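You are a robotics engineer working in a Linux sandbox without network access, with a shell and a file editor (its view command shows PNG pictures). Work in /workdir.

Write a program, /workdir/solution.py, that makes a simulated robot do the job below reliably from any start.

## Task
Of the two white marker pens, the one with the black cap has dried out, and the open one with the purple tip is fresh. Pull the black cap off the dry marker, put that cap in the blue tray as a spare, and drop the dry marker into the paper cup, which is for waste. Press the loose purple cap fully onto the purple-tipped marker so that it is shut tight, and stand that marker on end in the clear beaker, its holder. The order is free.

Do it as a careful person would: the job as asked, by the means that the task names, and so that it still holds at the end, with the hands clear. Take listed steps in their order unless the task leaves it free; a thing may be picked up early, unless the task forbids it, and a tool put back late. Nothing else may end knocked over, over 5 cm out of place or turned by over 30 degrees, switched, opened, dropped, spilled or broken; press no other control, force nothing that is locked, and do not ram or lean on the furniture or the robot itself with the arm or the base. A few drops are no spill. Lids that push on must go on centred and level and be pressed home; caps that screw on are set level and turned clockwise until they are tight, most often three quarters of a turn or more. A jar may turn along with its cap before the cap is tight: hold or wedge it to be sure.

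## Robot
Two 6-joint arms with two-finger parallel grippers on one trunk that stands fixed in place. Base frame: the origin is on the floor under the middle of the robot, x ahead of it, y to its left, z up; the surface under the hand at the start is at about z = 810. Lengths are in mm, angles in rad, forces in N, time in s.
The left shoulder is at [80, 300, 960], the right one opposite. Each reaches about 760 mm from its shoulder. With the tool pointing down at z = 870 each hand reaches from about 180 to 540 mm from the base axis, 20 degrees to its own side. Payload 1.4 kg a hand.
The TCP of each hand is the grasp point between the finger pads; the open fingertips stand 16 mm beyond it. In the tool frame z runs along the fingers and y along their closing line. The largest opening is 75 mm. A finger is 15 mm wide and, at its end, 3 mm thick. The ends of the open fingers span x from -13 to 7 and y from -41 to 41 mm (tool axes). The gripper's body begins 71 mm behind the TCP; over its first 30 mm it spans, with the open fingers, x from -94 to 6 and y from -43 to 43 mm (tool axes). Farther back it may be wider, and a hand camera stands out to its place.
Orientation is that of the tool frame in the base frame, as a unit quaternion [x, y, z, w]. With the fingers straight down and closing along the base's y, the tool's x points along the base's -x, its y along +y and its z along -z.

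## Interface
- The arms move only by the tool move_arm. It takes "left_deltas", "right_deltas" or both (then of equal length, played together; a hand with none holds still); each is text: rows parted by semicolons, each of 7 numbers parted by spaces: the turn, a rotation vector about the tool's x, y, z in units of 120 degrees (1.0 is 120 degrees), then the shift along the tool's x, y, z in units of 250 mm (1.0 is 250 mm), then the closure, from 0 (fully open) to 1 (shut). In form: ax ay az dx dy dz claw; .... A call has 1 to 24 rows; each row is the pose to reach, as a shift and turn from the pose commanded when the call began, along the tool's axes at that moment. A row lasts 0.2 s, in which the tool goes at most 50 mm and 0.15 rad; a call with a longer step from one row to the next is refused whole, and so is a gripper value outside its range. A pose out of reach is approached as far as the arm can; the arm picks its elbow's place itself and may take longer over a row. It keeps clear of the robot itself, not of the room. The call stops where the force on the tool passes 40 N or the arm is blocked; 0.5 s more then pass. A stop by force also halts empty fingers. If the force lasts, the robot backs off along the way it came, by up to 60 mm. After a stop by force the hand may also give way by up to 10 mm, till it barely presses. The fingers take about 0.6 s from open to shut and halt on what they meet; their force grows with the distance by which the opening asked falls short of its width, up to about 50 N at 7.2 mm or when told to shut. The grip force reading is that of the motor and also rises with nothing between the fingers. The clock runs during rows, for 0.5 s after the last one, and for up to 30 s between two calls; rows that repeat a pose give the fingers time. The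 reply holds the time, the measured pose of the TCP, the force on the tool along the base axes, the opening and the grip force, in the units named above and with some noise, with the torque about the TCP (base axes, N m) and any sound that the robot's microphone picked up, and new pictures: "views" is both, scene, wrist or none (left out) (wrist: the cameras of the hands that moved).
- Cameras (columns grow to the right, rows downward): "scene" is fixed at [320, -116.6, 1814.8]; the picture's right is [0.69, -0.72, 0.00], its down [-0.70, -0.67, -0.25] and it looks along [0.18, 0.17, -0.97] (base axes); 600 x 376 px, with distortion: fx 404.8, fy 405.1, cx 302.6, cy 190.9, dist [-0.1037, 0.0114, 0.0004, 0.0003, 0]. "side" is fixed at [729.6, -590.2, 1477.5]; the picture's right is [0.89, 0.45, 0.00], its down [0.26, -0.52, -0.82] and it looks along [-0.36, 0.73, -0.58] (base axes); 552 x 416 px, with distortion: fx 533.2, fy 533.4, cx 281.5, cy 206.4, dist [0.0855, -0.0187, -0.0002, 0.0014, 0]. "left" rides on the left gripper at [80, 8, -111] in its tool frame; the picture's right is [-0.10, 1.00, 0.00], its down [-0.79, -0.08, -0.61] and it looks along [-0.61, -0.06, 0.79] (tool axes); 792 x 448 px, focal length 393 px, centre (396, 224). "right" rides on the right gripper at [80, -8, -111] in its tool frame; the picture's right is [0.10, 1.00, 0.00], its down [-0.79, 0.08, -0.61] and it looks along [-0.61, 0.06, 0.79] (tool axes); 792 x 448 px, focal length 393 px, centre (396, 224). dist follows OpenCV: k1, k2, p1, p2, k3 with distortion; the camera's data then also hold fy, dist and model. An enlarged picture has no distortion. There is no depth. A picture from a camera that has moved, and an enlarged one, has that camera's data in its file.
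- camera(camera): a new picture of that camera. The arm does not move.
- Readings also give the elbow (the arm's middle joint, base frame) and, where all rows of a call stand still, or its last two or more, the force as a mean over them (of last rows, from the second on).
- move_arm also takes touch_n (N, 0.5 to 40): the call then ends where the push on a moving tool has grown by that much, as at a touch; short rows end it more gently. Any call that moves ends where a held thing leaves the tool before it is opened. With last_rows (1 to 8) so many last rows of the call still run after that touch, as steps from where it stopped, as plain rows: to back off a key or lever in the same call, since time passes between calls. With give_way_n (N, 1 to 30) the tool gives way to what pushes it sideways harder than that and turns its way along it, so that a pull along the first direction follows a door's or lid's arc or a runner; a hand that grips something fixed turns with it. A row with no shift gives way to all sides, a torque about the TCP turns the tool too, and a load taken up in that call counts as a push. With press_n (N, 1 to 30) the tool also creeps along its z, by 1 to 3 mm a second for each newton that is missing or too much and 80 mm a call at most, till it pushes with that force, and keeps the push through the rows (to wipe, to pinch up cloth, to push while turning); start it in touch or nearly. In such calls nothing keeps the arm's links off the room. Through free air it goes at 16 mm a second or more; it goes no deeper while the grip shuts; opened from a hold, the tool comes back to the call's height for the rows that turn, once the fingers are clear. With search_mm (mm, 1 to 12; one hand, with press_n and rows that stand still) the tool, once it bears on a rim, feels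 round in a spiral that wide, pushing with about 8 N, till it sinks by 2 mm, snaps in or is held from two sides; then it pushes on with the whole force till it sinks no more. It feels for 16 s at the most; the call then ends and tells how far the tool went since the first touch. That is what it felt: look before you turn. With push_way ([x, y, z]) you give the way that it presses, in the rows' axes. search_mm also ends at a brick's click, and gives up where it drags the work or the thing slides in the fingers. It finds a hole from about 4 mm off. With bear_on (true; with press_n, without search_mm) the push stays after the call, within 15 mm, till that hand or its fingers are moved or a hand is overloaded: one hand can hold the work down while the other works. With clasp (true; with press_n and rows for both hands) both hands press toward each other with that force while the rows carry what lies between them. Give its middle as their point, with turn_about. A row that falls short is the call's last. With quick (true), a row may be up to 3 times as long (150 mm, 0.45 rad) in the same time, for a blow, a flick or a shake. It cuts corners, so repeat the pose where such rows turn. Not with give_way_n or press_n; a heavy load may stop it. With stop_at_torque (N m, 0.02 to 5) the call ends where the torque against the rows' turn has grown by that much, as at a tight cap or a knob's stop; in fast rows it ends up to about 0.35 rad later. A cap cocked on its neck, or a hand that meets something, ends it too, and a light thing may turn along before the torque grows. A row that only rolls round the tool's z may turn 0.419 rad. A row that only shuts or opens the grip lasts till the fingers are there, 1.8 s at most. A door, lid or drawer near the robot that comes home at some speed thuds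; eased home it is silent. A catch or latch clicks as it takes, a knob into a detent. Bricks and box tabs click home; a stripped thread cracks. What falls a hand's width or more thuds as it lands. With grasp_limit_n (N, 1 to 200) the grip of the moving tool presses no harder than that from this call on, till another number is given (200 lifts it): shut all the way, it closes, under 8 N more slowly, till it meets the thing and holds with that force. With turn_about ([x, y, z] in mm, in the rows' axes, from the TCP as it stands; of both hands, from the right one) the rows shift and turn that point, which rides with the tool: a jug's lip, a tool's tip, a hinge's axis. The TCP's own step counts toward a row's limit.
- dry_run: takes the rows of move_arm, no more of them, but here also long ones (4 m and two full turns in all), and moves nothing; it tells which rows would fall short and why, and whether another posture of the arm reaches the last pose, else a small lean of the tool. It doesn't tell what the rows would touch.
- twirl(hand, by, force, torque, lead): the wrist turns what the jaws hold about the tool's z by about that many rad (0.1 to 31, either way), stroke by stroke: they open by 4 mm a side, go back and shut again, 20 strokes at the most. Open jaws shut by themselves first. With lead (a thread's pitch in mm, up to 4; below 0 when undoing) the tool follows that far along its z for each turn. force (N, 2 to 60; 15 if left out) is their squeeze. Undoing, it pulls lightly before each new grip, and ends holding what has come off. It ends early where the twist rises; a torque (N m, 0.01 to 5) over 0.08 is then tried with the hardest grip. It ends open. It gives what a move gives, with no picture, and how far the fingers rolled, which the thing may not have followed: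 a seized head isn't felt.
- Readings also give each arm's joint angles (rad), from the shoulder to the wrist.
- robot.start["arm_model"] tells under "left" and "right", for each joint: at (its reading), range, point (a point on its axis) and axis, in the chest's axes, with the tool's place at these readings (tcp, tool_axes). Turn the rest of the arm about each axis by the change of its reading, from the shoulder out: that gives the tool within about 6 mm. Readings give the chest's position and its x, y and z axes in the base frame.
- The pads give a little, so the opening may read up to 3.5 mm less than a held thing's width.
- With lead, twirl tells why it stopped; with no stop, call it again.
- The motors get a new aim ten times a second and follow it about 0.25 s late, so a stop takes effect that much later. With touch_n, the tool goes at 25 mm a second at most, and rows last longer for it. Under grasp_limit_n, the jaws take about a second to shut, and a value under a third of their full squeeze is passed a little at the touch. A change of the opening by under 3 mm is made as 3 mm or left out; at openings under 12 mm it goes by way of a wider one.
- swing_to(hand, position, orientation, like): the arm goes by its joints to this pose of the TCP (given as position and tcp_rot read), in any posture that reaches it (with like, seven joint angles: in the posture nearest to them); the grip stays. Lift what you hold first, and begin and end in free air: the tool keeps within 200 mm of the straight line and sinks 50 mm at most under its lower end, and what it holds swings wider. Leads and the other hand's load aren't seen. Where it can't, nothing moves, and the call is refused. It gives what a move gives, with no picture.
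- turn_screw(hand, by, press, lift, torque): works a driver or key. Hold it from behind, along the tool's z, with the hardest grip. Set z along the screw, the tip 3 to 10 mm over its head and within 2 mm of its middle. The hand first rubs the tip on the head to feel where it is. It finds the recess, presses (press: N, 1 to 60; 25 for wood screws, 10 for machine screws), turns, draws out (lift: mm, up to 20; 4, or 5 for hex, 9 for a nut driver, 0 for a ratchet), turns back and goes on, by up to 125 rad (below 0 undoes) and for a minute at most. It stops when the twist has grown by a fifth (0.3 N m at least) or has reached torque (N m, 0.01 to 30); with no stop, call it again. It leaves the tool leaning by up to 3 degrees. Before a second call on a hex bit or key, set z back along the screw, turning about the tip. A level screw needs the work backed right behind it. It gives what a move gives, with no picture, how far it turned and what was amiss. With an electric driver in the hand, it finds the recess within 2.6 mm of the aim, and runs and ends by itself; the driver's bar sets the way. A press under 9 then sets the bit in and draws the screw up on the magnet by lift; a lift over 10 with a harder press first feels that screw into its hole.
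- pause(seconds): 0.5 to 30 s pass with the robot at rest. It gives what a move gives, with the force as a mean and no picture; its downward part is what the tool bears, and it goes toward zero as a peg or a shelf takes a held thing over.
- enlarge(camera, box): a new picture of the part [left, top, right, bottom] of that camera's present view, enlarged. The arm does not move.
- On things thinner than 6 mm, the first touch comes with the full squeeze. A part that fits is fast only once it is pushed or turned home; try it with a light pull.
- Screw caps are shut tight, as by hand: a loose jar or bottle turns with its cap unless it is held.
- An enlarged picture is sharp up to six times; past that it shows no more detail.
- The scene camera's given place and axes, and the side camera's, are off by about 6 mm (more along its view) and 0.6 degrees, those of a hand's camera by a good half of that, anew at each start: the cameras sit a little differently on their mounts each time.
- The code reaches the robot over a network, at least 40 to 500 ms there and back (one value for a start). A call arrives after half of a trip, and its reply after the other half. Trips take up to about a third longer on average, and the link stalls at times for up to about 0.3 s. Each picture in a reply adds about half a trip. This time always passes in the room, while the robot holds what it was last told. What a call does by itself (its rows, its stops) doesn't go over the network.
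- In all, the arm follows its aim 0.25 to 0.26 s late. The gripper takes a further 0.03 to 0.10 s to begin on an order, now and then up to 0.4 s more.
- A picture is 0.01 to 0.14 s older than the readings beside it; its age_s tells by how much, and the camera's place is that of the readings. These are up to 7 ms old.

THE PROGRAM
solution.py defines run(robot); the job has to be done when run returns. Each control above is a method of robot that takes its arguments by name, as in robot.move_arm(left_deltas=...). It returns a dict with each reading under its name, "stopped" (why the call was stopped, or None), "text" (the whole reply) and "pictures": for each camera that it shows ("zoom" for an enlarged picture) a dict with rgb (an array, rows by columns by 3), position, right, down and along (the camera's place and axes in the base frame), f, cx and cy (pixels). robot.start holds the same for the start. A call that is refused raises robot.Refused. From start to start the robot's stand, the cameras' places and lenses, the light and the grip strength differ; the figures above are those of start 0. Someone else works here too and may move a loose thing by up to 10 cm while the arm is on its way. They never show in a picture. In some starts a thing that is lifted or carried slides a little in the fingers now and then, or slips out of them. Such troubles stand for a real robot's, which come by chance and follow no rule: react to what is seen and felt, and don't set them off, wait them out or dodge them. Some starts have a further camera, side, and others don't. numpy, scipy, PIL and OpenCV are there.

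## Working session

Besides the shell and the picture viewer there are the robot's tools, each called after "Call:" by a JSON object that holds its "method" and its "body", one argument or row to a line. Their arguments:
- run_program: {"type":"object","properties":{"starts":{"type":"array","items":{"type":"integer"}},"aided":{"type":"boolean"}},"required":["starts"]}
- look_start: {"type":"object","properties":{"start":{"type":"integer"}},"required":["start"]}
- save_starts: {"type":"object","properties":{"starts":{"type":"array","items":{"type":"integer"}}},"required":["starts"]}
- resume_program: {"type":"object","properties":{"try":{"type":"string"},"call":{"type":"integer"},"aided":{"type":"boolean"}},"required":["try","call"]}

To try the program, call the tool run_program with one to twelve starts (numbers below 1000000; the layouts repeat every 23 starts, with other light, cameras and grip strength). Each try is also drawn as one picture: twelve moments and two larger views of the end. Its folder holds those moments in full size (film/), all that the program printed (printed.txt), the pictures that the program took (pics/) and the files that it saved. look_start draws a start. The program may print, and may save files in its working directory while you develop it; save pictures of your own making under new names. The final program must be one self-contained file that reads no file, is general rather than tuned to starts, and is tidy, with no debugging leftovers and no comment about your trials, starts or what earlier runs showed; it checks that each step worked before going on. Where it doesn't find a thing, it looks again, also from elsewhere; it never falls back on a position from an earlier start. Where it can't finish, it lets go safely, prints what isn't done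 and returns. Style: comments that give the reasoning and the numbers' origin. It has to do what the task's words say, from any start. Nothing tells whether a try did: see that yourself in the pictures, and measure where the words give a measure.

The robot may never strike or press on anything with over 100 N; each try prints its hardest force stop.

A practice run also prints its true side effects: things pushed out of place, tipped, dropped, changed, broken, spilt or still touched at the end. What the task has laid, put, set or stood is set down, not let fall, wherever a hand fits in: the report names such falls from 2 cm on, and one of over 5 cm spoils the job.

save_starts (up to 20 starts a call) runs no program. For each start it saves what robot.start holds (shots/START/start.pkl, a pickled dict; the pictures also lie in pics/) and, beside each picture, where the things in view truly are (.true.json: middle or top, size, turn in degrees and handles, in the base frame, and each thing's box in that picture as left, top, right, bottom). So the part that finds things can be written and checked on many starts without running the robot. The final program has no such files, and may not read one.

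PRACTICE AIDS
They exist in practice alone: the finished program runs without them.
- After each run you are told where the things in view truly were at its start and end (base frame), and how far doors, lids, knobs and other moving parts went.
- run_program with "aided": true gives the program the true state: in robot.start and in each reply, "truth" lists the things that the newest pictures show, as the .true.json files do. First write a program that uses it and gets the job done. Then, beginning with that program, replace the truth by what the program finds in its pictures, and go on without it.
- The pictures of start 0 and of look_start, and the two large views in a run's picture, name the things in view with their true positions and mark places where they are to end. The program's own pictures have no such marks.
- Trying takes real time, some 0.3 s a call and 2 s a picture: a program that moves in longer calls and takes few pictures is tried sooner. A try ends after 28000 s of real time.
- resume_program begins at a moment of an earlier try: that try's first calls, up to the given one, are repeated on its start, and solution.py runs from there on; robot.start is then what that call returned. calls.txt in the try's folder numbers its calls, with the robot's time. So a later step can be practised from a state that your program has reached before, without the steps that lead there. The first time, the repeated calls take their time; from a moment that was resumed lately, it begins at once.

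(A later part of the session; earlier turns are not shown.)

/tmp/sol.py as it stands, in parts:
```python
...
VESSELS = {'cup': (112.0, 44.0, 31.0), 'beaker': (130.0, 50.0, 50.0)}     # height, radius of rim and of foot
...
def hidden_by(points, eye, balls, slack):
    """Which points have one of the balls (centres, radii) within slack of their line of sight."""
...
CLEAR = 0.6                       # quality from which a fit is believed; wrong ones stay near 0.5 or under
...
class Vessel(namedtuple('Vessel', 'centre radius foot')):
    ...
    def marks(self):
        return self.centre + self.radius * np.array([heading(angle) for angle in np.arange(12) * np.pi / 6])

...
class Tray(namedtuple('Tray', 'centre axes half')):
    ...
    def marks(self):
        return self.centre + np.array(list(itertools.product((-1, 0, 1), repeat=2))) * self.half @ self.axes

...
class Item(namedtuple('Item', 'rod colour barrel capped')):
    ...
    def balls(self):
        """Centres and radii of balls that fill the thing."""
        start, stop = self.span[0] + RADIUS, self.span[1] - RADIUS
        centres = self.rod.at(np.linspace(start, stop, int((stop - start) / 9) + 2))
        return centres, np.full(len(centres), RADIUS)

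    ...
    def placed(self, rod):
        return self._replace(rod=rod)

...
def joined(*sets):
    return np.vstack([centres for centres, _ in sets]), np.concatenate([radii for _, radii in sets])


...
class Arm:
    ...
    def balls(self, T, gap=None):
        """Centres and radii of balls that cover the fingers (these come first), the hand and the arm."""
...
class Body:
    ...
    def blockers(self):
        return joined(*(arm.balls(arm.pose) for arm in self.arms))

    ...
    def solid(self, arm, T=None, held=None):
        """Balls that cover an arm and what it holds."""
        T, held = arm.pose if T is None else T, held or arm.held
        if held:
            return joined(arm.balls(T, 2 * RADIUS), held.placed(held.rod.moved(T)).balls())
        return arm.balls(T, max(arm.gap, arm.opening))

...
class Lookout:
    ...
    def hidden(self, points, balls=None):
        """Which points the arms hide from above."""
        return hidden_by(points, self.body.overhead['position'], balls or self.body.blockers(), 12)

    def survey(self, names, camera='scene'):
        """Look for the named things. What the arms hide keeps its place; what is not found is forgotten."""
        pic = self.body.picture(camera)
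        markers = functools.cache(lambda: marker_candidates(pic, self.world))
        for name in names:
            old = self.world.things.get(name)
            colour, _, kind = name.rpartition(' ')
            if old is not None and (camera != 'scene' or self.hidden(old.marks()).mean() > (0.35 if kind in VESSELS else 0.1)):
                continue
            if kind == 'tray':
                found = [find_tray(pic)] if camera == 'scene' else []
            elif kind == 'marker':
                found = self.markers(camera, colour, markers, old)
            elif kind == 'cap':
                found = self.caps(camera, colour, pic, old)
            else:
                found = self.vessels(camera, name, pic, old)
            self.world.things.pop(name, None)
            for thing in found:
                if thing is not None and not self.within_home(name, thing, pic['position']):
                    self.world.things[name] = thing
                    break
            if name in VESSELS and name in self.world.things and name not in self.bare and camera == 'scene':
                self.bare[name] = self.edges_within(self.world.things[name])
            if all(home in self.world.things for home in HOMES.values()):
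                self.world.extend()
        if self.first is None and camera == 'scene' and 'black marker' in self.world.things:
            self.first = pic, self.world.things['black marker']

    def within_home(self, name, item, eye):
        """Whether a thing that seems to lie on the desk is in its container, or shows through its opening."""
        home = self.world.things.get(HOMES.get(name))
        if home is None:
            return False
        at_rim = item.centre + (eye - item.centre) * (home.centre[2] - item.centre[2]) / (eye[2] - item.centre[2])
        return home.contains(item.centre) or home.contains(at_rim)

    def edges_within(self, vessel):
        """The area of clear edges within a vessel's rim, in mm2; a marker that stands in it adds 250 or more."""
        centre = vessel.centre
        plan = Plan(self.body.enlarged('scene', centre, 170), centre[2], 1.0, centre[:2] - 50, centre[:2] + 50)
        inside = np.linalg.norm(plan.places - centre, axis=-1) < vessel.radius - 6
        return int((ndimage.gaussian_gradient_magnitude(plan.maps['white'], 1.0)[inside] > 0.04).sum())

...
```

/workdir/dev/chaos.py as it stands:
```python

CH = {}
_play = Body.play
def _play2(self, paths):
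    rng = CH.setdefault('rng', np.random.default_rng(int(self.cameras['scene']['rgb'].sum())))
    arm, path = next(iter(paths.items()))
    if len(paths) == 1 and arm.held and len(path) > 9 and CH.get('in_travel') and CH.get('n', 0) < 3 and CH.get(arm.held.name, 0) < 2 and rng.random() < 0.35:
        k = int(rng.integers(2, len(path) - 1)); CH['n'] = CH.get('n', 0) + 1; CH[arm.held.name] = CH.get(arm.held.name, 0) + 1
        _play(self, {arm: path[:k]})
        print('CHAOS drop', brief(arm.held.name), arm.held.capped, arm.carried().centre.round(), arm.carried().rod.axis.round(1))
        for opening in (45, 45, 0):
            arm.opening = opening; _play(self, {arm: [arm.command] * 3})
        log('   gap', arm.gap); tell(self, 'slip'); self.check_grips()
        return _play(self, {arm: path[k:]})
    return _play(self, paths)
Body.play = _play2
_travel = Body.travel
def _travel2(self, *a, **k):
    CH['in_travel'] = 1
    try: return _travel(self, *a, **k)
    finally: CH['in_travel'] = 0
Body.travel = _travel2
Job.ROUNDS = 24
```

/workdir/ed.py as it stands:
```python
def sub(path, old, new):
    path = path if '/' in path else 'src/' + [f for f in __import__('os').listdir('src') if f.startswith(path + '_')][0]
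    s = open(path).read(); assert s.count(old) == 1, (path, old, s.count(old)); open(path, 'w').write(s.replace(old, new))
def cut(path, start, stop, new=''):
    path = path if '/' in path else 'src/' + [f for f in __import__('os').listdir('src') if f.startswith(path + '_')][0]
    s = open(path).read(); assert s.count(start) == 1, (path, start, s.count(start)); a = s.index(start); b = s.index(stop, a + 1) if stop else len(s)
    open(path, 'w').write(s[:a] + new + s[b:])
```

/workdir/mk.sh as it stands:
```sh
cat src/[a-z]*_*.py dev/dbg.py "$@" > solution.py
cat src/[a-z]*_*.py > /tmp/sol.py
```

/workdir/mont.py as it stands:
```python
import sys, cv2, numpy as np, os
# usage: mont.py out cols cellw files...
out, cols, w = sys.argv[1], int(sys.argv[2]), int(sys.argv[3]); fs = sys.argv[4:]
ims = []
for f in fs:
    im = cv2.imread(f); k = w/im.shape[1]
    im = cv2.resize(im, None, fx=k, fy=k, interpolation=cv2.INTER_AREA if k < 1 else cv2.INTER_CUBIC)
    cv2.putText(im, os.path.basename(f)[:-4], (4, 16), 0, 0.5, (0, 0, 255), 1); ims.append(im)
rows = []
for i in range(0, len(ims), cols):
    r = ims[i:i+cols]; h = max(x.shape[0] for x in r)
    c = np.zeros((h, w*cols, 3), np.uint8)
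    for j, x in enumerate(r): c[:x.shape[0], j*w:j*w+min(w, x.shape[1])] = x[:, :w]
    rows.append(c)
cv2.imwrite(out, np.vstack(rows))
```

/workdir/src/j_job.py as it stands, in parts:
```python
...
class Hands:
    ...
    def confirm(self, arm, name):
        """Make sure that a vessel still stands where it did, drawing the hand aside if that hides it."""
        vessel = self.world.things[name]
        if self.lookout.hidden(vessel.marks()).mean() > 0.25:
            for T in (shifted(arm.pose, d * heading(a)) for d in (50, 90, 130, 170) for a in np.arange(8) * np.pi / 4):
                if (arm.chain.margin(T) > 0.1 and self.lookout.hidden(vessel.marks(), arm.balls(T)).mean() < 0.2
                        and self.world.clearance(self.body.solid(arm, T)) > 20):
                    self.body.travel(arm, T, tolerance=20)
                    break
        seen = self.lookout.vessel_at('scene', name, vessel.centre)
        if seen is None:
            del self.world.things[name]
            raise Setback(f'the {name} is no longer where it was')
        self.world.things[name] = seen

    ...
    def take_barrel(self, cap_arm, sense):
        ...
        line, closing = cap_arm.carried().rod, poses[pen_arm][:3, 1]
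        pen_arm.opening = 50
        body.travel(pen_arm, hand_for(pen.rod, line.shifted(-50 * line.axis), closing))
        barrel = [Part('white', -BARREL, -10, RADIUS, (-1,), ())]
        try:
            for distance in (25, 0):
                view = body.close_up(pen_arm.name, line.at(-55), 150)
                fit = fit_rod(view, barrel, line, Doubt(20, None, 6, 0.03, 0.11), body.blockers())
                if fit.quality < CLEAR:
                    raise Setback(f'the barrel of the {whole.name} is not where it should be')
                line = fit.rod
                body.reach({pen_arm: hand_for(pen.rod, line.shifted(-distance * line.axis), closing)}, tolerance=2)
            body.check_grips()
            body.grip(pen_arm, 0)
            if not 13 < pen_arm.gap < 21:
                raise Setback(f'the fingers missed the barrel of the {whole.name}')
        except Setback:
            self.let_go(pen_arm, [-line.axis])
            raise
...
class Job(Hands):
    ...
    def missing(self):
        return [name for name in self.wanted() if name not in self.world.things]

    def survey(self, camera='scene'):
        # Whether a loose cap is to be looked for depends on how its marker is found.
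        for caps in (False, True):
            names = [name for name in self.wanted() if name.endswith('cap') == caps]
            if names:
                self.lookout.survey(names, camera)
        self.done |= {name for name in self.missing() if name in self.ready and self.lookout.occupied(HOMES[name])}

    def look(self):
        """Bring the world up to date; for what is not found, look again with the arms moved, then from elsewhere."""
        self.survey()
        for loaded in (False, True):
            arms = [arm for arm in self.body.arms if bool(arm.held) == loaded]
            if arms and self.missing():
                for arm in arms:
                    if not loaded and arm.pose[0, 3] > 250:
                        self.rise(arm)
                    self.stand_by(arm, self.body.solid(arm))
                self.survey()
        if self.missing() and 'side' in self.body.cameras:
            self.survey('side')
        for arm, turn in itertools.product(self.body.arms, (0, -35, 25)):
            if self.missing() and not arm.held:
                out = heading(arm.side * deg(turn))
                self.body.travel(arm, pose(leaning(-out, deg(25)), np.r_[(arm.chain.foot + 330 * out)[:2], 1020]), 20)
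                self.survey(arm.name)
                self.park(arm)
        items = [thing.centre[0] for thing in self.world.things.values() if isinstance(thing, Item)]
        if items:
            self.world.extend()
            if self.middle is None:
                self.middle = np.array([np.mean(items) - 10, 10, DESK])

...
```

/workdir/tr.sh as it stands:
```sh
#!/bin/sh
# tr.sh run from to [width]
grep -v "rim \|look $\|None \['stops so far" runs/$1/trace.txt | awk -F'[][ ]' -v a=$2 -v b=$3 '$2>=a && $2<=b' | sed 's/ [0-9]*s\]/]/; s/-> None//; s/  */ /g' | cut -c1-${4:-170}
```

```bash
cd /workdir && ./tr.sh 023_start4 84 165 200 | grep -v "drive\|TRUE\|look" ; ./tr.sh 023_start12 196 236 260 | grep -v "TRUE"; python mont.py v/m.png 4 320 runs/023_start4/fit04[01].png runs/023_start12/fit05[1-6].png
```

```text
[84] travel left T[450.5 -93.3 877.9] z[-0. -0.62 -0.79] x[ 0. 0.79 -0.62] off 0.7
[89] sight left purple marker [ 450.3 -171.2 819. ] [-0. -1. -0.] -> purple marker [ 444.2 -183.1 819. ] [-0.01 -1. 0. ] fit#39
[97] sight left purple marker [ 444.2 -183.1 819. ] [-0.01 -1. 0. ] -> purple marker [ 445.3 -182.9 819. ] [-0.01 -1. 0. ] fit#40
[103] lower left 15 [ 444.4 -104.3 834.17] lag [-0.03 1.5 10.39] F [-1. 2.7 3.1]
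[104] grip left 0 16.6 [ 444.92 -105.6 834.45]
[109] bring_together left right
[109] plan_meeting left purple marker [-55.9 0. 55. ] [-0.79 0. 0.62] right purple cap [10.7 -0. 34.6] [-0.5 0. -0.87] [417.65 10. 810. ] 1 -> left:T[444.4 117.7 945.4] z[ 0.54 -0.77 -0.33] x[ 0.72 0.
[109] stand_by right
[109] route n 30 from [ 444. -152. 879.] to [454. 124. 941.] xmin 419 zmax 1026
[112] travel left T[457.2 171.1 943.8] z[ 0.54 -0.77 -0.33] x[ 0.72 0.63 -0.3 ] off 1.0
[112] route n 49 from [ 396. -243. 946.] to [429. 19. 944.] xmin 396 zmax 946
[116] travel right T[418.1 7.5 946.7] z[ 0.67 0.72 -0.14] x[-0.7 0.69 0.18] off 0.8
[116] shut False
[118] measure gap 64.5 aside [-2.69 0.76 0.76] angle 0.7 fit#42
[127] measure gap 37.9 aside [ 1.23 -0.33 0.31] angle 9.3 fit#44
[133] measure gap 21.4 aside [ 0.21 -0.15 -2.61] angle 8.1 fit#46
[146] enter 0.00 -> True 
[149] TEXT None ['heard: snap']
[155] holds -> 
[161] plan_insertion right purple marker+ [12.3 1.2 33.2] [-0.48 -0. -0.88] beaker -> [12: T[ 477.5 -233. 1085.9] z[ 0.38 0.49 -0.79] x[-0.16 -0.8 -0.57] .. T[ 509.4 -227.1 947.5] z[ 0.16 0.45 -0.88] 
[161] hand_over left right
[162] grip left 32 31.5 [440.56 106.8 945.3 ]
[200] sight left black marker+ [467.3 126.8 818.9] [-0.01 -1. 0. ] -> black marker+ [468. 127.7 818.9] [-0.01 -1. 0. ] fit#51
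[209] lower left 15 [466.66 107.25 826.4 ] lag [ 0.68 -1.52 13.45] F [ 1.4 -1.7 4.8]
[210] grip left 0 16.8 [464.77 106.77 826.13]
[211] TEXT stopped in row 6 (left hand): the held thing left the tool; the commanded pose is now the measured one ['stopped in row 6 (left hand): the held thing left the tool; the commanded pose is now the measured one']
[212] /pick !! the black marker slipped out of the fingers
[212] PRINT Setback: the black marker slipped out of the fingers
[212] recover 
[215] /look cup:[619. 110. 922.] beaker:[ 559. -171. 940.] tray:[554. 434. 880.] [ 90. 124.] black marker:black marker+ [ 338. -214.8 819. ] [ 0. 1. -0.] fit#53
[215] plan_grasps black marker+ [ 338. -214.8 819. ] [ 0. 1. -0.] [1: left .. left] [1: 24 .. 24] -> [6: grasp(left turn 0 lean 30 s 24 o 42) .. grasp(left turn 0 lean 45 s 24 o 32)] 
[215] pick black marker+ [ 338. -214.8 819. ] [ 0. 1. -0.] grasp(left turn 0 lean 30 s 24 o 42)
[215] stand_by right
[217] travel left T[ 338.2 -182.8 878.4] z[-0. -0.5 -0.87] x[ 0. 0.87 -0.5 ] off 1.1
[221] sight left black marker+ [ 338. -214.8 819. ] [ 0. 1. -0.] !! the black marker is no longer where it was
[222] /pick !! the black marker is no longer where it was
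[222] PRINT Setback: the black marker is no longer where it was
[222] recover 
[226] /look cup:[620. 109. 922.] beaker:[ 559. -171. 940.] tray:[552. 433. 880.] [126. 92.] black marker:black marker+ [462.4 129.7 819. ] [-0.01 -1. 0. ] fit#55
[226] plan_grasps black marker+ [462.4 129.7 819. ] [-0.01 -1. 0. ] [1: left .. left] [1: 24 .. 24] -> [22: grasp(left turn 180 lean 0 s 24 o 42) .. grasp(left turn 0 lean -30 s 24 o 32)] 
[226] pick black marker+ [462.4 129.7 819. ] [-0.01 -1. 0. ] grasp(left turn 180 lean 0 s 24 o 42)
[226] stand_by right
[229] travel left T[462.3 105.7 877. ] z[-0. -0. -1.] x[0.01 1. 0. ] off 1.1
[233] sight left black marker+ [462.4 129.7 819. ] [-0.01 -1. 0. ] -> black marker+ [461.6 130.3 819. ] [-0. -1. 0.] fit#55
```

View /workdir/v/m.png

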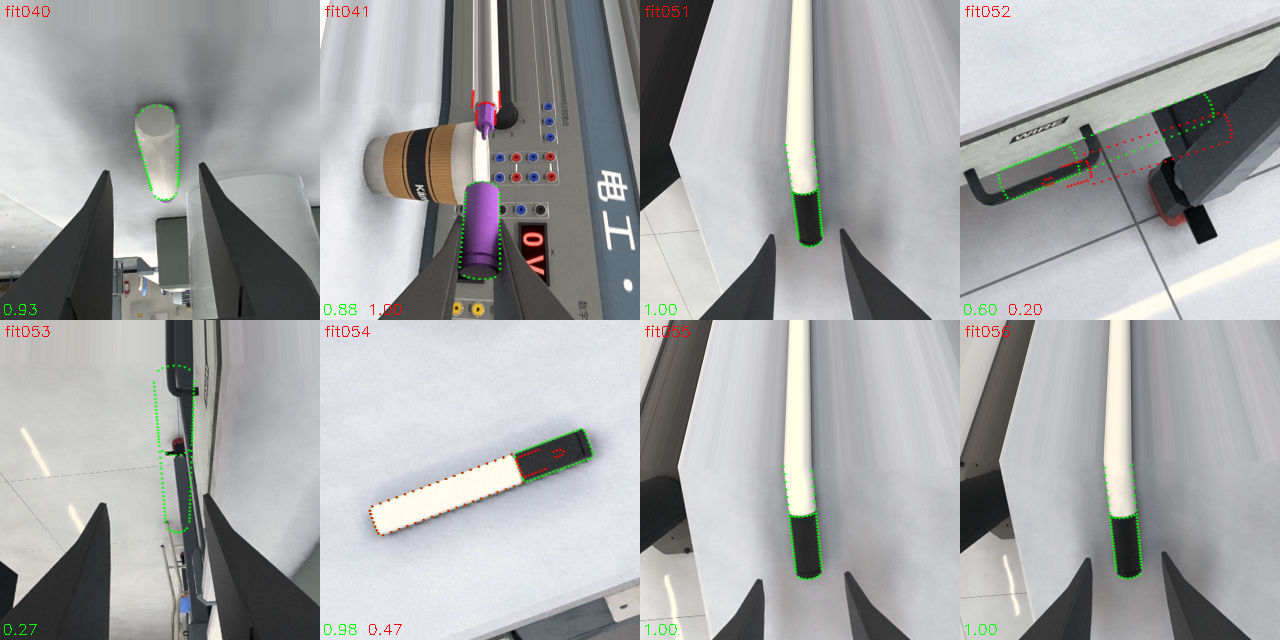

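```bash
cd /workdir && ./tr.sh 023_start35 250 298 330 | grep -v "TRUE\|route" | sed 's/cup:.*tray:/../'; python mont.py v/m.png 4 320 runs/023_start35/fit05[4-9].png runs/023_start35/fit06[0-1].png
```

```text
[250] lower left 22 [530.55 429.31 834.21] lag [ 1.79 -0.18 13.17] F [5.5 1.8 6.6]
[251] grip left 32 31.8 [530.44 428.72 834.41]
[254] travel left T[182.9 512.5 975. ] z[ 0.09 0.15 -0.98] x[-0.49 -0.85 -0.17] off 2.4
[260] /look ..[548. 433. 880.] [126. 90.] black cap:black cap [511.1 3. 810. ] [0. 0. 1.] fit#56
[260] plan_insertion right black marker [59.8 0. 38.3] [0.87 0. 0.5 ] cup -> [11: T[ 595. 94.1 1041.2] z[ 0.78 0.57 -0.26] x[-0.21 -0.15 -0.97] .. T[609.1 104.4 933.9] z[ 0.75 0.55 -0.37] x[-0.3 -0.22 -0.93]] 
[260] deliver right [11: T[ 595. 94.1 1041.2] z[ 0.78 0.57 -0.26] x[-0.21 -0.15 -0.97] .. T[609.1 104.4 933.9] z[ 0.75 0.55 -0.37] x[-0.3 -0.22 -0.93]]
[260] stand_by left
[263] travel right T[ 595. 94.1 1041.2] z[ 0.78 0.57 -0.26] x[-0.21 -0.15 -0.97] off 1.5
[264] locate_held right
[265] /locate_held black marker [59.8 0. 38.3] [0.87 0. 0.5 ] fit#56
[266] confirm right cup
[267] travel right T[ 559.8 57.5 1042.2] z[ 0.78 0.57 -0.26] x[-0.21 -0.15 -0.97] off 9.6
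[268] plan_insertion right black marker [59.8 0. 38.3] [0.87 0. 0.5 ] cup T[ 595. 94.1 1041.2] z[ 0.78 0.57 -0.26] x[-0.21 -0.15 -0.97] -> [11: T[ 595. 94.1 1041.2] z[ 0.78 0.57 -0.26] x[-0.21 -0.15 -0.97] .. T[609.1 104.4 933.9] z[ 0.75 0.55 -0.37] x[-0.3 -0.22 -0.93]] 
[270] travel right T[ 595. 94.1 1041.2] z[ 0.78 0.57 -0.26] x[-0.21 -0.15 -0.97] off 2.3
[276] lower right 6 [609.6 105.52 931.54] lag [-1.21 0.46 9.23] F [0.5 0.1 2.5]
[277] grip right 32 31.5 [609.8 105.41 931.53]
[281] travel right T[ 166.7 -517.3 975. ] z[ 0.09 -0.15 -0.98] x[-0.49 0.85 -0.17] off 4.1
[294] edges_within [618. 112. 922.] -> 833 
[294] occupied cup -> True 
[295] occupied tray -> True 
[295] /look ..[548. 433. 880.] [126. 90.] fit#65
```

View /workdir/v/m.png

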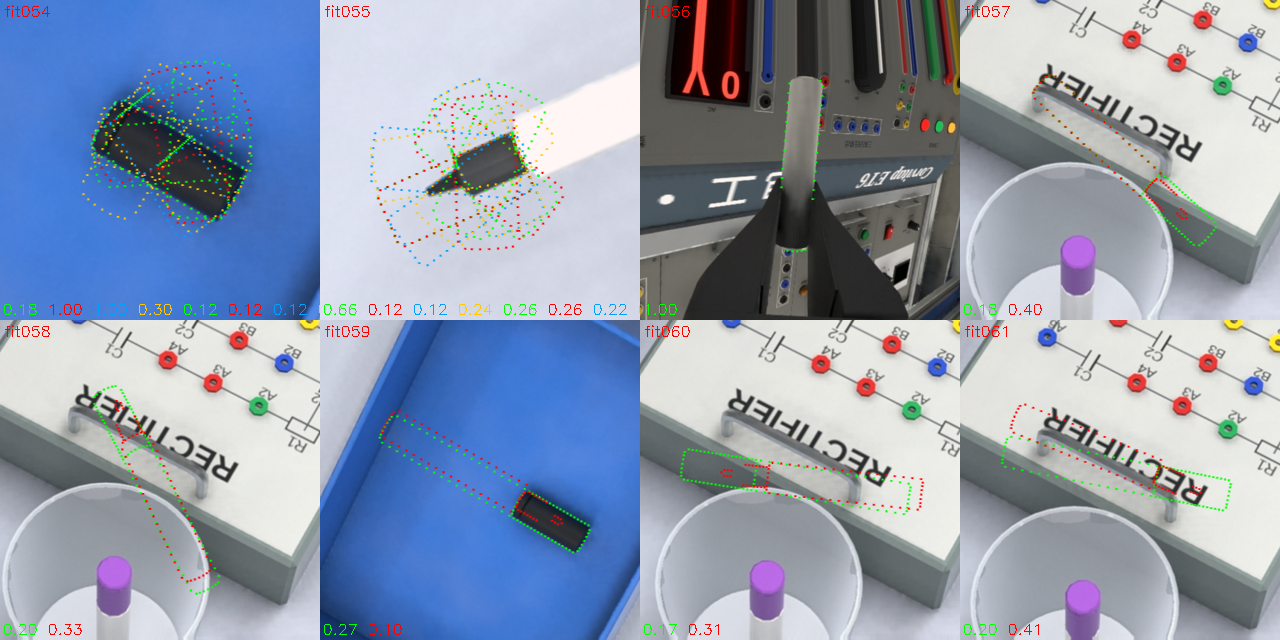

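```bash
cd /workdir && python - <<'EOF'
from ed import *
sub('i', """            self.world.things.pop(name, None)
            for thing in found:
                if thing is not None and not self.within_home(name, thing, pic['position']):
                    self.world.things[name] = thing
                    break
            if name in VESSELS and name in self.world.things and name not in self.bare and camera == 'scene':
                self.bare[name] = self.edges_within(self.world.things[name])
""", """            self.world.things.pop(name, None)
            thing = next(filter(None, found), None)
            if thing and not self.within_home(name, thing, pic['position']):
                self.world.things[name] = thing
                if name in VESSELS and name not in self.bare and camera == 'scene':
                    self.bare[name] = self.edges_within(thing)
""")
sub('i', '''        """Which points the arms hide from above."""
        return hidden_by(points, self.body.overhead['position'], balls or self.body.blockers(), 12)
''', '''        """Which points the arms and what they hold hide from above."""
        return hidden_by(points, self.body.overhead['position'], balls or joined(*map(self.body.solid, self.body.arms)), 12)
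''')
sub('i', """        if fit.quality < CLEAR:
            return None
        return item.placed(right""", """        if fit.quality < CLEAR + 0.1:             # a search tries many places, so it has to be stricter
            return None
        return item.placed(right""")
sub('j', "self.lookout.hidden(vessel.marks(), arm.balls(T)).mean() < 0.2", "self.lookout.hidden(vessel.marks(), self.body.solid(arm, T)).mean() < 0.2")
sub('j', '''        """Bring the world up to date; for what is not found, look again with the arms moved, then from elsewhere."""
        self.survey()
''', '''        """Bring the world up to date. What is missing is sought with the arms out of the way, then from elsewhere."""
        if not self.missing():
            self.survey()
''')
EOF
sh mk.sh dev/truth.py dev/chaos.py
```

```text
(no output)
```

Call:
{"method": "run_program", "body": {
  "starts": [0,1,2,3],
  "aided": true
}}

```text
start 0: the program ran to its end; ended at 557 s after 410 calls; force stops 0; side effects: none; picture: runs/024_start0/film.png
truly, at the start (base frame, mm): marker middle [470.0, 161.0, 819.0], turned 0.0 degrees; paper cup middle [620.0, 110.0, 866.0], turned 0.0 degrees; marker middle [500.0, -89.0, 819.0], turned 0.0 degrees; beaker middle [560.0, -170.0, 875.0], turned 0.0 degrees; parts tray middle [550.0, 430.0, 845.0], turned 90.0 degrees; experiment module middle [590.0, -390.0, 860.0], turned 0.0 degrees; marker cap middle [470.0, 108.0, 819.0], turned 0.0 degrees; marker cap middle [460.0, 70.0, 831.0], turned 0.0 degrees; first desk left drawer middle [542.0, 370.0, 691.0], slid to 0.0 (shut 0.0, open 320.0); first desk right drawer middle [542.0, -230.0, 691.0], slid to 0.0 (shut 0.0, open 320.0); first power console voltage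 knob middle [751.0, 330.0, 925.0], turned to -0.0 degrees (shut 0.0, open 228.0); first power console direct voltage knob middle [751.0, -280.0, 930.0], turned to 0.0 degrees (shut 0.0, open 240.0); first power console direct current switch middle [755.0, -180.0, 910.0], turned to -7.0 degrees (shut -7.0, open 7.0); first power console start button middle [755.0, 522.0, 890.0], slid to -0.0 (shut 0.0, open 3.0)
truly, at the end (base frame, mm): marker middle [625.0, 124.0, 872.0], turned -31.0 degrees; paper cup middle [615.0, 109.0, 866.0], turned 0.0 degrees; marker middle [645.0, -159.0, 882.0], turned -29.0 degrees; beaker middle [651.0, -149.0, 875.0], turned 2.0 degrees; parts tray middle [550.0, 430.0, 845.0], turned 90.0 degrees; fuse holder middle [459.0, -347.0, 680.0], turned -90.0 degrees; experiment module middle [590.0, -390.0, 860.0], turned 0.0 degrees
truly, parts that move: first desk left drawer slides from 0 (shut) to 320 (open) mm: 0 at the start, 0 to 0 on the way, 0 at the end; first desk right drawer slides from 0 (shut) to 320 (open) mm: 0 at the start, 0 to 0 on the way, 0 at the end; first power console voltage knob turns from 0 (shut) to 228 (open) degrees: -0 at the start, -0 to -0 on the way, -0 at the end; first power console direct voltage knob turns from 0 (shut) to 240 (open) degrees: 0 at the start, 0 to 0 on the way, 0 at the end; first power console direct current switch turns from -7 (shut) to 7 (open) degrees: -7 at the start, -7 to -7 on the way, -7 at the end; first power console start button slides from 0 (shut) to 3 (open) mm: -0 at the start, -0 to -0 on the way, -0 at the end; first power console stop button slides from 0 (shut) to 3 (open) mm: -0 at the start, -0 to -0 on the way, -0 at the end; first resistance box tens knob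 turns from 0 (shut) to 270 (open) degrees: 0 at the start, 0 to 0 on the way, 0 at the end
[102] CHAOS drop purple marker False [498. 115. 961.] [-0.  -1.   0.1]
[106] Setback: the purple marker slipped out of the fingers
[247] CHAOS drop purple marker True [ 622. -118. 1034.] [ 0.5 -0.  -0.9]
[251] Setback: the purple marker slipped out of the fingers
[307] CHAOS drop black cap True [562. 286. 958.] [0.8 0.5 0.3]
[311] Setback: the black cap slipped out of the fingers
[355] Setback: no way to take the black cap
[360] Setback: no way to take the black cap
[365] Setback: no way to take the black cap
[370] Setback: no way to take the black cap
[375] Setback: no way to take the black cap
[380] Setback: no way to take the black cap
[385] Setback: no way to take the black cap
[390] Setback: no way to take the black cap
[395] Setback: no way to take the black cap
[400] Setback: no way to take the black cap
[405] Setback: no way to take the black cap
[410] Setback: no way to take the black cap
[410] The purple marker is in the beaker.
[410] NOT DONE: the black cap is not seen in the tray.
[410] The black marker is in the cup.

start 1: the program ran to its end; ended at 2213 s after 1029 calls; force stops 0; side effects: board marker/cap on the floor; picture: runs/024_start1/film.png
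truly, at the start (base frame, mm): marker middle [420.0, 111.0, 819.0], turned 0.0 degrees; paper cup middle [570.0, 60.0, 866.0], turned 0.0 degrees; marker middle [450.0, -139.0, 819.0], turned 0.0 degrees; beaker middle [510.0, -220.0, 875.0], turned 0.0 degrees; parts tray middle [500.0, 380.0, 845.0], turned 90.0 degrees; terminal strip middle [411.0, -280.0, 671.0], turned -86.0 degrees; first desk right drawer middle [492.0, -280.0, 691.0], slid to 0.0 (shut 0.0, open 320.0); first desk left drawer middle [492.0, 320.0, 691.0], slid to 0.0 (shut 0.0, open 320.0); experiment module middle [540.0, -440.0, 860.0], turned 0.0 degrees; marker cap middle [420.0, 58.0, 819.0], turned 0.0 degrees; marker cap middle [410.0, 20.0, 831.0], turned 0.0 degrees; first power console direct voltage knob middle [701.0, -330.0, 930.0], turned to 0.0 degrees (shut 0.0, open 240.0); first power console direct current switch middle [705.0, -230.0, 910.0], turned to -7.0 degrees (shut -7.0, open 7.0)
truly, at the end (base frame, mm): marker middle [375.0, 157.0, 819.0], turned -55.0 degrees; paper cup middle [570.0, 60.0, 866.0], turned 0.0 degrees; marker middle [450.0, -139.0, 819.0], turned 0.0 degrees; beaker middle [574.0, -220.0, 875.0], turned -2.0 degrees; parts tray middle [500.0, 380.0, 845.0], turned 90.0 degrees; fuse holder middle [409.0, -397.0, 680.0], turned -90.0 degrees; experiment module middle [540.0, -440.0, 860.0], turned 0.0 degrees; marker cap middle [418.0, 187.0, 819.0], turned -55.0 degrees
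truly, parts that move: first desk right drawer slides from 0 (shut) to 320 (open) mm: 0 at the start, 0 to 0 on the way, 0 at the end; first desk left drawer slides from 0 (shut) to 320 (open) mm: 0 at the start, 0 to 0 on the way, 0 at the end; first power console direct voltage knob turns from 0 (shut) to 240 (open) degrees: 0 at the start, 0 to 0 on the way, 0 at the end; first power console direct current switch turns from -7 (shut) to 7 (open) degrees: -7 at the start, -7 to -7 on the way, -7 at the end; first reverse contactor plunger slides from 0 (shut) to 5 (open) mm: -0 at the start, -0 to -0 on the way, -0 at the end; first contactor module reverse button slides from 0 (shut) to 3 (open) mm: -0 at the start, -0 to -0 on the way, -0 at the end; first forward contactor plunger slides from 0 (shut) to 5 (open) mm: -0 at the start, -0 to -0 on the way, -0 at the end; first resistance box tens knob turns from 0 (shut) to 270 (open) degrees: 0 at the start, 0 to 0 on the way, 0 at the end
[73] CHAOS drop purple cap True [ 422. -177.  934.] [ 0. -0.  1.]
[77] Setback: the purple cap slipped out of the fingers
[108] CHAOS drop purple cap True [ 374. -165.  891.] [0.1 0.  1. ]
[112] Setback: the purple cap slipped out of the fingers
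[199] CHAOS drop black marker True [391. 170. 958.] [0.8 0.6 0.2]
[203] Setback: the black marker slipped out of the fingers
[247] Setback: the left camera does not see the place
[292] Setback: the left camera does not see the place
[338] Setback: the left camera does not see the place
[383] Setback: the left camera does not see the place
[429] Setback: the left camera does not see the place
[475] Setback: the left camera does not see the place
[520] Setback: the left camera does not see the place
[566] Setback: the left camera does not see the place
[612] Setback: the left camera does not see the place
[658] Setback: the left camera does not see the place
[704] Setback: the left camera does not see the place
[751] Setback: the left camera does not see the place
[796] Setback: the left camera does not see the place
[842] Setback: the left camera does not see the place
[889] Setback: the left camera does not see the place
[934] Setback: the left camera does not see the place
[980] Setback: the left camera does not see the place
[1027] Setback: the left camera does not see the place
[1029] NOT DONE: the purple marker is not seen in the beaker.
[1029] NOT DONE: the black cap is not seen in the tray.
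[1029] NOT DONE: the black marker is not seen in the cup.

start 2: the program ran to its end; ended at 720 s after 447 calls; force stops 0; side effects: none; picture: runs/024_start2/film.png
truly, at the start (base frame, mm): marker middle [420.0, 161.0, 819.0], turned 0.0 degrees; paper cup middle [570.0, 110.0, 866.0], turned 0.0 degrees; marker middle [450.0, -89.0, 819.0], turned 0.0 degrees; beaker middle [510.0, -170.0, 875.0], turned 0.0 degrees; experiment module middle [540.0, -390.0, 860.0], turned 0.0 degrees; first desk right drawer middle [492.0, -230.0, 691.0], slid to 0.0 (shut 0.0, open 320.0); marker cap middle [420.0, 108.0, 819.0], turned 0.0 degrees; parts tray middle [500.0, 430.0, 845.0], turned 90.0 degrees; marker cap middle [410.0, 70.0, 831.0], turned 0.0 degrees; first desk left drawer middle [492.0, 370.0, 691.0], slid to 0.0 (shut 0.0, open 320.0); first power console direct voltage knob middle [701.0, -280.0, 930.0], turned to 0.0 degrees (shut 0.0, open 240.0); first power console direct current switch middle [705.0, -180.0, 910.0], turned to -7.0 degrees (shut -7.0, open 7.0); first power console voltage knob middle [701.0, 330.0, 925.0], turned to -0.0 degrees (shut 0.0, open 228.0)
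truly, at the end (base frame, mm): marker middle [450.0, 161.0, 819.0], turned 180.0 degrees; paper cup middle [570.0, 110.0, 866.0], turned 0.0 degrees; marker middle [415.0, 11.0, 819.0], turned 31.0 degrees; beaker middle [510.0, -170.0, 875.0], turned 0.0 degrees; parts tray middle [500.0, 430.0, 845.0], turned 90.0 degrees; experiment module middle [540.0, -390.0, 860.0], turned 0.0 degrees; fuse holder middle [409.0, -347.0, 680.0], turned -90.0 degrees; first desk left drawer middle [492.0, 370.0, 691.0], slid to 0.0 (shut 0.0, open 320.0)
truly, parts that move: first desk right drawer slides from 0 (shut) to 320 (open) mm: 0 at the start, 0 to 0 on the way, 0 at the end; first desk left drawer slides from 0 (shut) to 320 (open) mm: 0 at the start, 0 to 0 on the way, 0 at the end; first power console direct voltage knob turns from 0 (shut) to 240 (open) degrees: 0 at the start, 0 to 0 on the way, 0 at the end; first power console direct current switch turns from -7 (shut) to 7 (open) degrees: -7 at the start, -7 to -7 on the way, -7 at the end; first power console voltage knob turns from 0 (shut) to 228 (open) degrees: -0 at the start, -0 to -0 on the way, -0 at the end; first voltmeter input switch turns from -7 (shut) to 7 (open) degrees: -7 at the start, -7 to -7 on the way, -7 at the end; first reverse contactor plunger slides from 0 (shut) to 5 (open) mm: -0 at the start, -0 to -0 on the way, -0 at the end; first power console start button slides from 0 (shut) to 3 (open) mm: -0 at the start, -0 to -0 on the way, -0 at the end
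[73] CHAOS drop purple cap True [ 418. -150.  941.] [0. 0. 1.]
[77] Setback: the purple cap slipped out of the fingers
[149] Setback: the right camera does not show marker and cap clearly
[161] Setback: the right camera does not show marker and cap clearly
[173] Setback: the right camera does not show marker and cap clearly
[185] Setback: the right camera does not show marker and cap clearly
[193] CHAOS drop purple cap True [425. -45. 865.] [ 0.1 -0.8  0.6]
[197] Setback: the purple cap slipped out of the fingers
[239] Setback: the right camera does not show marker and cap clearly
[251] Setback: the right camera does not show marker and cap clearly
[265] Setback: the right camera does not show marker and cap clearly
[278] Setback: the right camera does not show marker and cap clearly
[291] Setback: the right camera does not show marker and cap clearly
[298] CHAOS drop purple marker False [389.  63. 963.] [ 0.1 -1.  -0.1]
[302] Setback: the purple marker slipped out of the fingers
[343] Setback: the right camera does not show marker and cap clearly
[354] Setback: the right camera does not show marker and cap clearly
[366] Setback: the right camera does not show marker and cap clearly
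[380] Setback: the right camera does not show marker and cap clearly
[392] Setback: the right camera does not show marker and cap clearly
[404] Setback: the right camera does not show marker and cap clearly
[415] Setback: the right camera does not show marker and cap clearly
[447] NOT DONE: the purple marker is not seen in the beaker.
[447] NOT DONE: the black cap is not seen in the tray.
[447] NOT DONE: the black marker is not seen in the cup.

start 3: the program ran to its end; ended at 895 s after 489 calls; force stops 0; side effects: none; picture: runs/024_start3/film.png
truly, at the start (base frame, mm): marker middle [470.0, 161.0, 819.0], turned 0.0 degrees; paper cup middle [620.0, 110.0, 866.0], turned 0.0 degrees; marker middle [500.0, -89.0, 819.0], turned 0.0 degrees; beaker middle [560.0, -170.0, 875.0], turned 0.0 degrees; parts tray middle [550.0, 430.0, 845.0], turned 90.0 degrees; experiment module middle [590.0, -390.0, 860.0], turned 0.0 degrees; marker cap middle [470.0, 108.0, 819.0], turned 0.0 degrees; marker cap middle [460.0, 70.0, 831.0], turned 0.0 degrees; first desk right drawer middle [542.0, -230.0, 691.0], slid to 0.0 (shut 0.0, open 320.0); first desk left drawer middle [542.0, 370.0, 691.0], slid to 0.0 (shut 0.0, open 320.0); first power console direct voltage knob middle [751.0, -280.0, 930.0], turned to 0.0 degrees (shut 0.0, open 240.0); first power console voltage knob middle [751.0, 330.0, 925.0], turned to -0.0 degrees (shut 0.0, open 228.0); first power console direct current switch middle [755.0, -180.0, 910.0], turned to -7.0 degrees (shut -7.0, open 7.0); first power console start button middle [755.0, 522.0, 890.0], slid to -0.0 (shut 0.0, open 3.0)
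truly, at the end (base frame, mm): marker middle [470.0, 161.0, 819.0], turned 0.0 degrees; paper cup middle [620.0, 110.0, 866.0], turned 0.0 degrees; marker middle [469.0, 11.0, 819.0], turned -60.0 degrees; beaker middle [560.0, -170.0, 875.0], turned 0.0 degrees; parts tray middle [550.0, 430.0, 845.0], turned 90.0 degrees; fuse holder middle [459.0, -347.0, 680.0], turned -90.0 degrees; experiment module middle [590.0, -390.0, 860.0], turned 0.0 degrees
truly, parts that move: first desk right drawer slides from 0 (shut) to 320 (open) mm: 0 at the start, 0 to 0 on the way, 0 at the end; first desk left drawer slides from 0 (shut) to 320 (open) mm: 0 at the start, 0 to 0 on the way, 0 at the end; first power console direct voltage knob turns from 0 (shut) to 240 (open) degrees: 0 at the start, 0 to 0 on the way, 0 at the end; first power console voltage knob turns from 0 (shut) to 228 (open) degrees: -0 at the start, -0 to -0 on the way, -0 at the end; first power console direct current switch turns from -7 (shut) to 7 (open) degrees: -7 at the start, -7 to -7 on the way, -7 at the end; first power console start button slides from 0 (shut) to 3 (open) mm: -0 at the start, -0 to -0 on the way, -0 at the end; first contactor module stop button slides from 0 (shut) to 3 (open) mm: -0 at the start, -0 to -0 on the way, -0 at the end; first reverse contactor plunger slides from 0 (shut) to 5 (open) mm: -0 at the start, -0 to -0 on the way, -0 at the end
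[77] CHAOS drop purple cap True [477.  23. 938.] [-0. -0.  1.]
[81] Setback: the purple cap slipped out of the fingers
[140] Setback: the purple cap lies the other way round
[203] CHAOS drop purple marker False [522. 113. 937.] [-0. -1.  0.]
[207] Setback: the purple marker slipped out of the fingers
[243] CHAOS drop purple marker False [533. 146. 903.] [-0.1 -1.  -0.1]
[247] Setback: the purple marker slipped out of the fingers
[287] Setback: the right camera does not show marker and cap clearly
[299] Setback: the right camera does not show marker and cap clearly
[313] Setback: the right camera does not show marker and cap clearly
[327] Setback: the right camera does not show marker and cap clearly
[342] Setback: the right camera does not show marker and cap clearly
[355] Setback: the right camera does not show marker and cap clearly
[369] Setback: the right camera does not show marker and cap clearly
[383] Setback: the right camera does not show marker and cap clearly
[395] Setback: the right camera does not show marker and cap clearly
[406] Setback: the right camera does not show marker and cap clearly
[420] Setback: the right camera does not show marker and cap clearly
[432] Setback: the right camera does not show marker and cap clearly
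[445] Setback: the right camera does not show marker and cap clearly
[456] Setback: the right camera does not show marker and cap clearly
[489] NOT DONE: the purple marker is not seen in the beaker.
[489] NOT DONE: the black cap is not seen in the tray.
[489] NOT DONE: the black marker is not seen in the cup.
```

```bash
cd /workdir && for s in 0 1 2 3; do grep "CHAOS\|TRUE slip" runs/024_start$s/trace.txt | cut -c1-250; done; ./tr.sh 024_start2 100 162 250 | grep -v "drive\|route" | sed 's/cup:.*tray:/../'
```

```text
[102 314s] PRINT CHAOS drop purple marker False [498. 115. 961.] [-0.  -1.   0.1]
[106 324s]    TRUE slip left purple marker: off(tool) [112.4 -37.1  80.4] tilt believed 82 true 90
[106 324s]    TRUE slip right purple cap: off(tool) [ 1.9  1.4 -3. ] tilt believed 1 true 0
[106 324s]    TRUE slip [('', [470.0, 161.0, 819.0], 0.0, 90), ('', [499.0, 133.0, 819.0], -3.0, 90), (' cap', [443.0, -194.0, 943.0], 13.0, 0), (' cap', [470.0, 108.0, 819.0], 0.0, 90)]
[247 715s] PRINT CHAOS drop purple marker True [ 622. -118. 1034.] [ 0.5 -0.  -0.9]
[251 720s]    TRUE slip left purple marker: off(tool) [151.6 -62.2  33. ] tilt believed 29 true 148 cap off [152.  -56.3  31.3] len 53.2 axis true [0.94 0.11 0.31] believed [0.94 0.   0.34]
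[251 720s]    TRUE slip [('', [470.0, 161.0, 819.0], 0.0, 90), ('', [645.0, -159.0, 882.0], -29.0, 148), (' cap', [673.0, -155.0, 837.0], -1.0, 148), (' cap', [470.0, 108.0, 819.0], 0.0, 90)]
[307 885s] PRINT CHAOS drop black cap True [562. 286. 958.] [0.8 0.5 0.3]
[311 894s]    TRUE slip left black cap: off(tool) [ 123.7 -116.5  113.3] tilt believed 72 true 90
[311 894s]    TRUE slip right black marker: off(tool) [-1.1 -1.4  1.7] tilt believed 86 true 94
[311 894s]    TRUE slip [('', [461.0, -77.0, 941.0], -55.0, 94), ('', [645.0, -159.0, 882.0], -29.0, 148), (' cap', [586.0, 139.0, 819.0], -64.0, 90), (' cap', [673.0, -155.0, 837.0], -1.0, 148)]
[73 254s] PRINT CHAOS drop purple cap True [ 422. -177.  934.] [ 0. -0.  1.]
[77 262s]    TRUE slip []
[108 326s] PRINT CHAOS drop purple cap True [ 374. -165.  891.] [0.1 0.  1. ]
[112 333s]    TRUE slip right purple cap: off(tool) [122.8 203.8   3.6] tilt believed 5 true 90
[112 333s]    TRUE slip [('', [420.0, 111.0, 819.0], 0.0, 90), ('', [450.0, -139.0, 819.0], 0.0, 90), (' cap', [420.0, 58.0, 819.0], 0.0, 90)]
[199 620s] PRINT CHAOS drop black marker True [391. 170. 958.] [0.8 0.6 0.2]
[203 628s]    TRUE slip left black marker: off(tool) [ 54.2  60.8 113. ] tilt believed 81 true 90 cap off [ 56.7  63.  120.4] len 52.4 axis true [-0.95  0.04  0.32] believed [-0.98  0.    0.17]
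[203 628s]    TRUE slip [('', [375.0, 157.0, 819.0], -55.0, 90), ('', [450.0, -139.0, 819.0], 0.0, 90), (' cap', [418.0, 187.0, 819.0], -55.0, 90)]
[73 227s] PRINT CHAOS drop purple cap True [ 418. -150.  941.] [0. 0. 1.]
[77 234s]    TRUE slip right purple cap: off(tool) [ 68.6   2.  100.9] tilt believed 1 true 90
[77 234s]    TRUE slip [('', [420.0, 161.0, 819.0], 0.0, 90), ('', [450.0, -89.0, 819.0], 0.0, 90), (' cap', [410.0, -156.0, 819.0], 30.0, 90), (' cap', [420.0, 108.0, 819.0], 0.0, 90)]
[193 632s] PRINT CHAOS drop purple cap True [425. -45. 865.] [ 0.1 -0.8  0.6]
[197 641s]    TRUE slip left purple marker: off(tool) [ 3.4  0.4 -3.4] tilt believed 78 true 78
[197 641s]    TRUE slip right purple cap: off(tool) [11.1 -7.4 64.7] tilt believed 56 true 90
[197 641s]    TRUE slip [('', [420.0, 161.0, 819.0], 0.0, 90), ('', [388.0, 80.0, 876.0], -17.0, 78), (' cap', [420.0, 108.0, 819.0], 0.0, 90), (' cap', [470.0, -29.0, 819.0], 70.0, 90)]
[298 1028s] PRINT CHAOS drop purple marker False [389.  63. 963.] [ 0.1 -1.  -0.1]
[302 1037s]    TRUE slip left purple marker: off(tool) [105.6 -81.7  73. ] tilt believed 86 true 90
[302 1037s]    TRUE slip right purple cap: off(tool) [ 5.5  2.3 -3.3] tilt believed 50 true 51
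[302 1037s]    TRUE slip [('', [450.0, 161.0, 819.0], 180.0, 90), ('', [383.0, 111.0, 819.0], -179.0, 90), (' cap', [389.0, -146.0, 876.0], 48.0, 51), (' cap', [450.0, 108.0, 819.0], -180.0, 90)]
[77 264s] PRINT CHAOS drop purple cap True [477.  23. 938.] [-0. -0.  1.]
[81 271s]    TRUE slip right purple cap: off(tool) [ 49.8 -12.9 107.7] tilt believed 2 true 90
[81 271s]    TRUE slip [('', [470.0, 161.0, 819.0], 0.0, 90), ('', [500.0, -89.0, 819.0], 0.0, 90), (' cap', [494.0, 27.0, 819.0], -65.0, 90), (' cap', [470.0, 108.0, 819.0], 0.0, 90)]
[203 559s] PRINT CHAOS drop purple marker False [522. 113. 937.] [-0. -1.  0.]
[207 570s]    TRUE slip left purple marker: off(tool) [ 73.4 -63.4  67.4] tilt believed 89 true 90
[207 570s]    TRUE slip right purple cap: off(tool) [ 9.7  2.9 -1.6] tilt believed 89 true 92
[207 570s]    TRUE slip [('', [470.0, 161.0, 819.0], 0.0, 90), ('', [525.0, 126.0, 819.0], -15.0, 90), (' cap', [427.0, -200.0, 948.0], -78.0, 92), (' cap', [470.0, 108.0, 819.0], 0.0, 90)]
[243 699s] PRINT CHAOS drop purple marker False [533. 146. 903.] [-0.1 -1.  -0.1]
[247 714s]    TRUE slip left purple marker: off(tool) [-18.9  16.1  80.1] tilt believed 87 true 90
[247 714s]    TRUE slip right purple cap: off(tool) [ 9.7  3.  -1.6] tilt believed 89 true 92
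[247 714s]    TRUE slip [('', [470.0, 161.0, 819.0], 0.0, 90), ('', [536.0, 154.0, 819.0], 175.0, 90), (' cap', [427.0, -200.0, 948.0], -79.0, 92), (' cap', [470.0, 108.0, 819.0], 0.0, 90)]
[103] lower right 15 [ 403.03 -145.22 827.11] lag [1.42 1.61 9.69] F [-1.3 -0.6 4.2]
[104] grip right 0 17.2 [ 403.33 -145.62 827.12]
[106] TRUE pick right purple cap: off(tool) [-1. -2.7 -0.4] tilt believed 89 true 90
[110] /look purple marker:purple marker [ 449.7 -119.4 819. ] [-0. -1. 0.] ..[502. 434. 880.] [ 88. 130.] black marker:black marker+ [420.3 130.8 819. ] [-0. -1. -0.] fit#45
[110] plan_grasps purple marker [ 449.7 -119.4 819. ] [-0. -1. 0.] [1: left .. left] [3: -68 .. -42] -> [12: grasp(left turn 180 lean 38 s -68 o 42) .. grasp(left turn 180 lean 45 s -42 o 32)] 
[110] pick purple marker [ 449.7 -119.4 819. ] [-0. -1. 0.] grasp(left turn 180 lean 38 s -68 o 42)
[110] stand_by right
[111] travel right T[ 391.8 -200. 960. ] z[ 0.21 0.74 -0.64] x[-0.17 -0.62 -0.77] off 2.2
[114] travel left T[449.9 -41.5 877.9] z[-0. -0.62 -0.79] x[ 0. 0.79 -0.62] off 2.1
[118] sight left purple marker [ 449.7 -119.4 819. ] [-0. -1. 0.] -> purple marker [ 446.3 -124.4 818.9] [-0.01 -1. 0. ] fit#45
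[126] sight left purple marker [ 446.3 -124.4 818.9] [-0.01 -1. 0. ] -> purple marker [ 446.7 -123.2 818.9] [-0.01 -1. 0. ] fit#46
[134] lower left 15 [450.27 -47.02 829.08] lag [ 1.45 -1.31 10.02] F [-1.2 -0.1 3.5]
[135] grip left 0 16.8 [448.76 -47.91 828.7 ]
[137] TRUE pick left purple marker: off(tool) [ 4.8 1. -2.2] tilt believed 90 true 91
[137] TRUE pick right purple cap: off(tool) [-0.4 1.4 1.3] tilt believed 21 true 20
[140] /look black marker:black marker+ [420.3 130.8 819. ] [-0. -1. -0.] ..[503. 434. 880.] [ 87. 130.] fit#47
[140] bring_together left right
[140] plan_meeting left purple marker [-55.8 -0. 55. ] [-0.79 0. 0.62] right purple cap [29.3 -0. 20.3] [-0.94 0. -0.34] [416.78 10. 810. ] 1 -> left:T[387.9 75.4 882.1] z[ 0.33 -0.61 -0.72] x[ 0.15 0.79 -0.6 ] right:T[392.5 -37. 880.2] z[ 0.83 0.41 
[140] stand_by right
[141] travel left T[383.1 130.2 880.6] z[ 0.33 -0.61 -0.72] x[ 0.15 0.79 -0.6 ] off 2.5
[145] travel right T[392.5 -37. 880.2] z[ 0.83 0.41 -0.38] x[-0.39 0.91 0.11] off 0.7
[145] shut False
[146] measure !! the right camera does not show marker and cap clearly
[146] untangle 
[149] /shut !! the right camera does not show marker and cap clearly
[149] PRINT Setback: the right camera does not show marker and cap clearly
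[149] recover 
[152] /look black marker:black marker+ [420.3 130.8 819. ] [-0. -1. -0.] ..[503. 434. 880.] [ 87. 130.] fit#48
[152] bring_together left right
[152] plan_meeting left purple marker [-55.8 -0. 55. ] [-0.79 0. 0.62] right purple cap [29.3 -0. 20.3] [-0.94 0. -0.34] [416.78 10. 810. ] 1 -> left:T[387.1 70.4 949.9] z[-0.1 -0.66 -0.74] x[-0.23 0.74 -0.63] right:T[390.1 -42.5 948.7] z[ 0.83 0.43 
[152] stand_by right
[154] travel right T[ 391.8 -150. 890. ] z[ 0.65 -0.41 -0.64] x[-0.54 0.35 -0.77] off 4.7
[155] travel left T[380.6 125. 947.8] z[-0.1 -0.66 -0.74] x[-0.23 0.74 -0.63] off 1.5
[157] travel right T[390.1 -42.5 948.7] z[ 0.83 0.43 -0.36] x[-0.43 0.9 0.09] off 0.6
[157] shut False
[158] measure !! the right camera does not show marker and cap clearly
[158] untangle 
[161] /shut !! the right camera does not show marker and cap clearly
[161] PRINT Setback: the right camera does not show marker and cap clearly
[161] recover 
```

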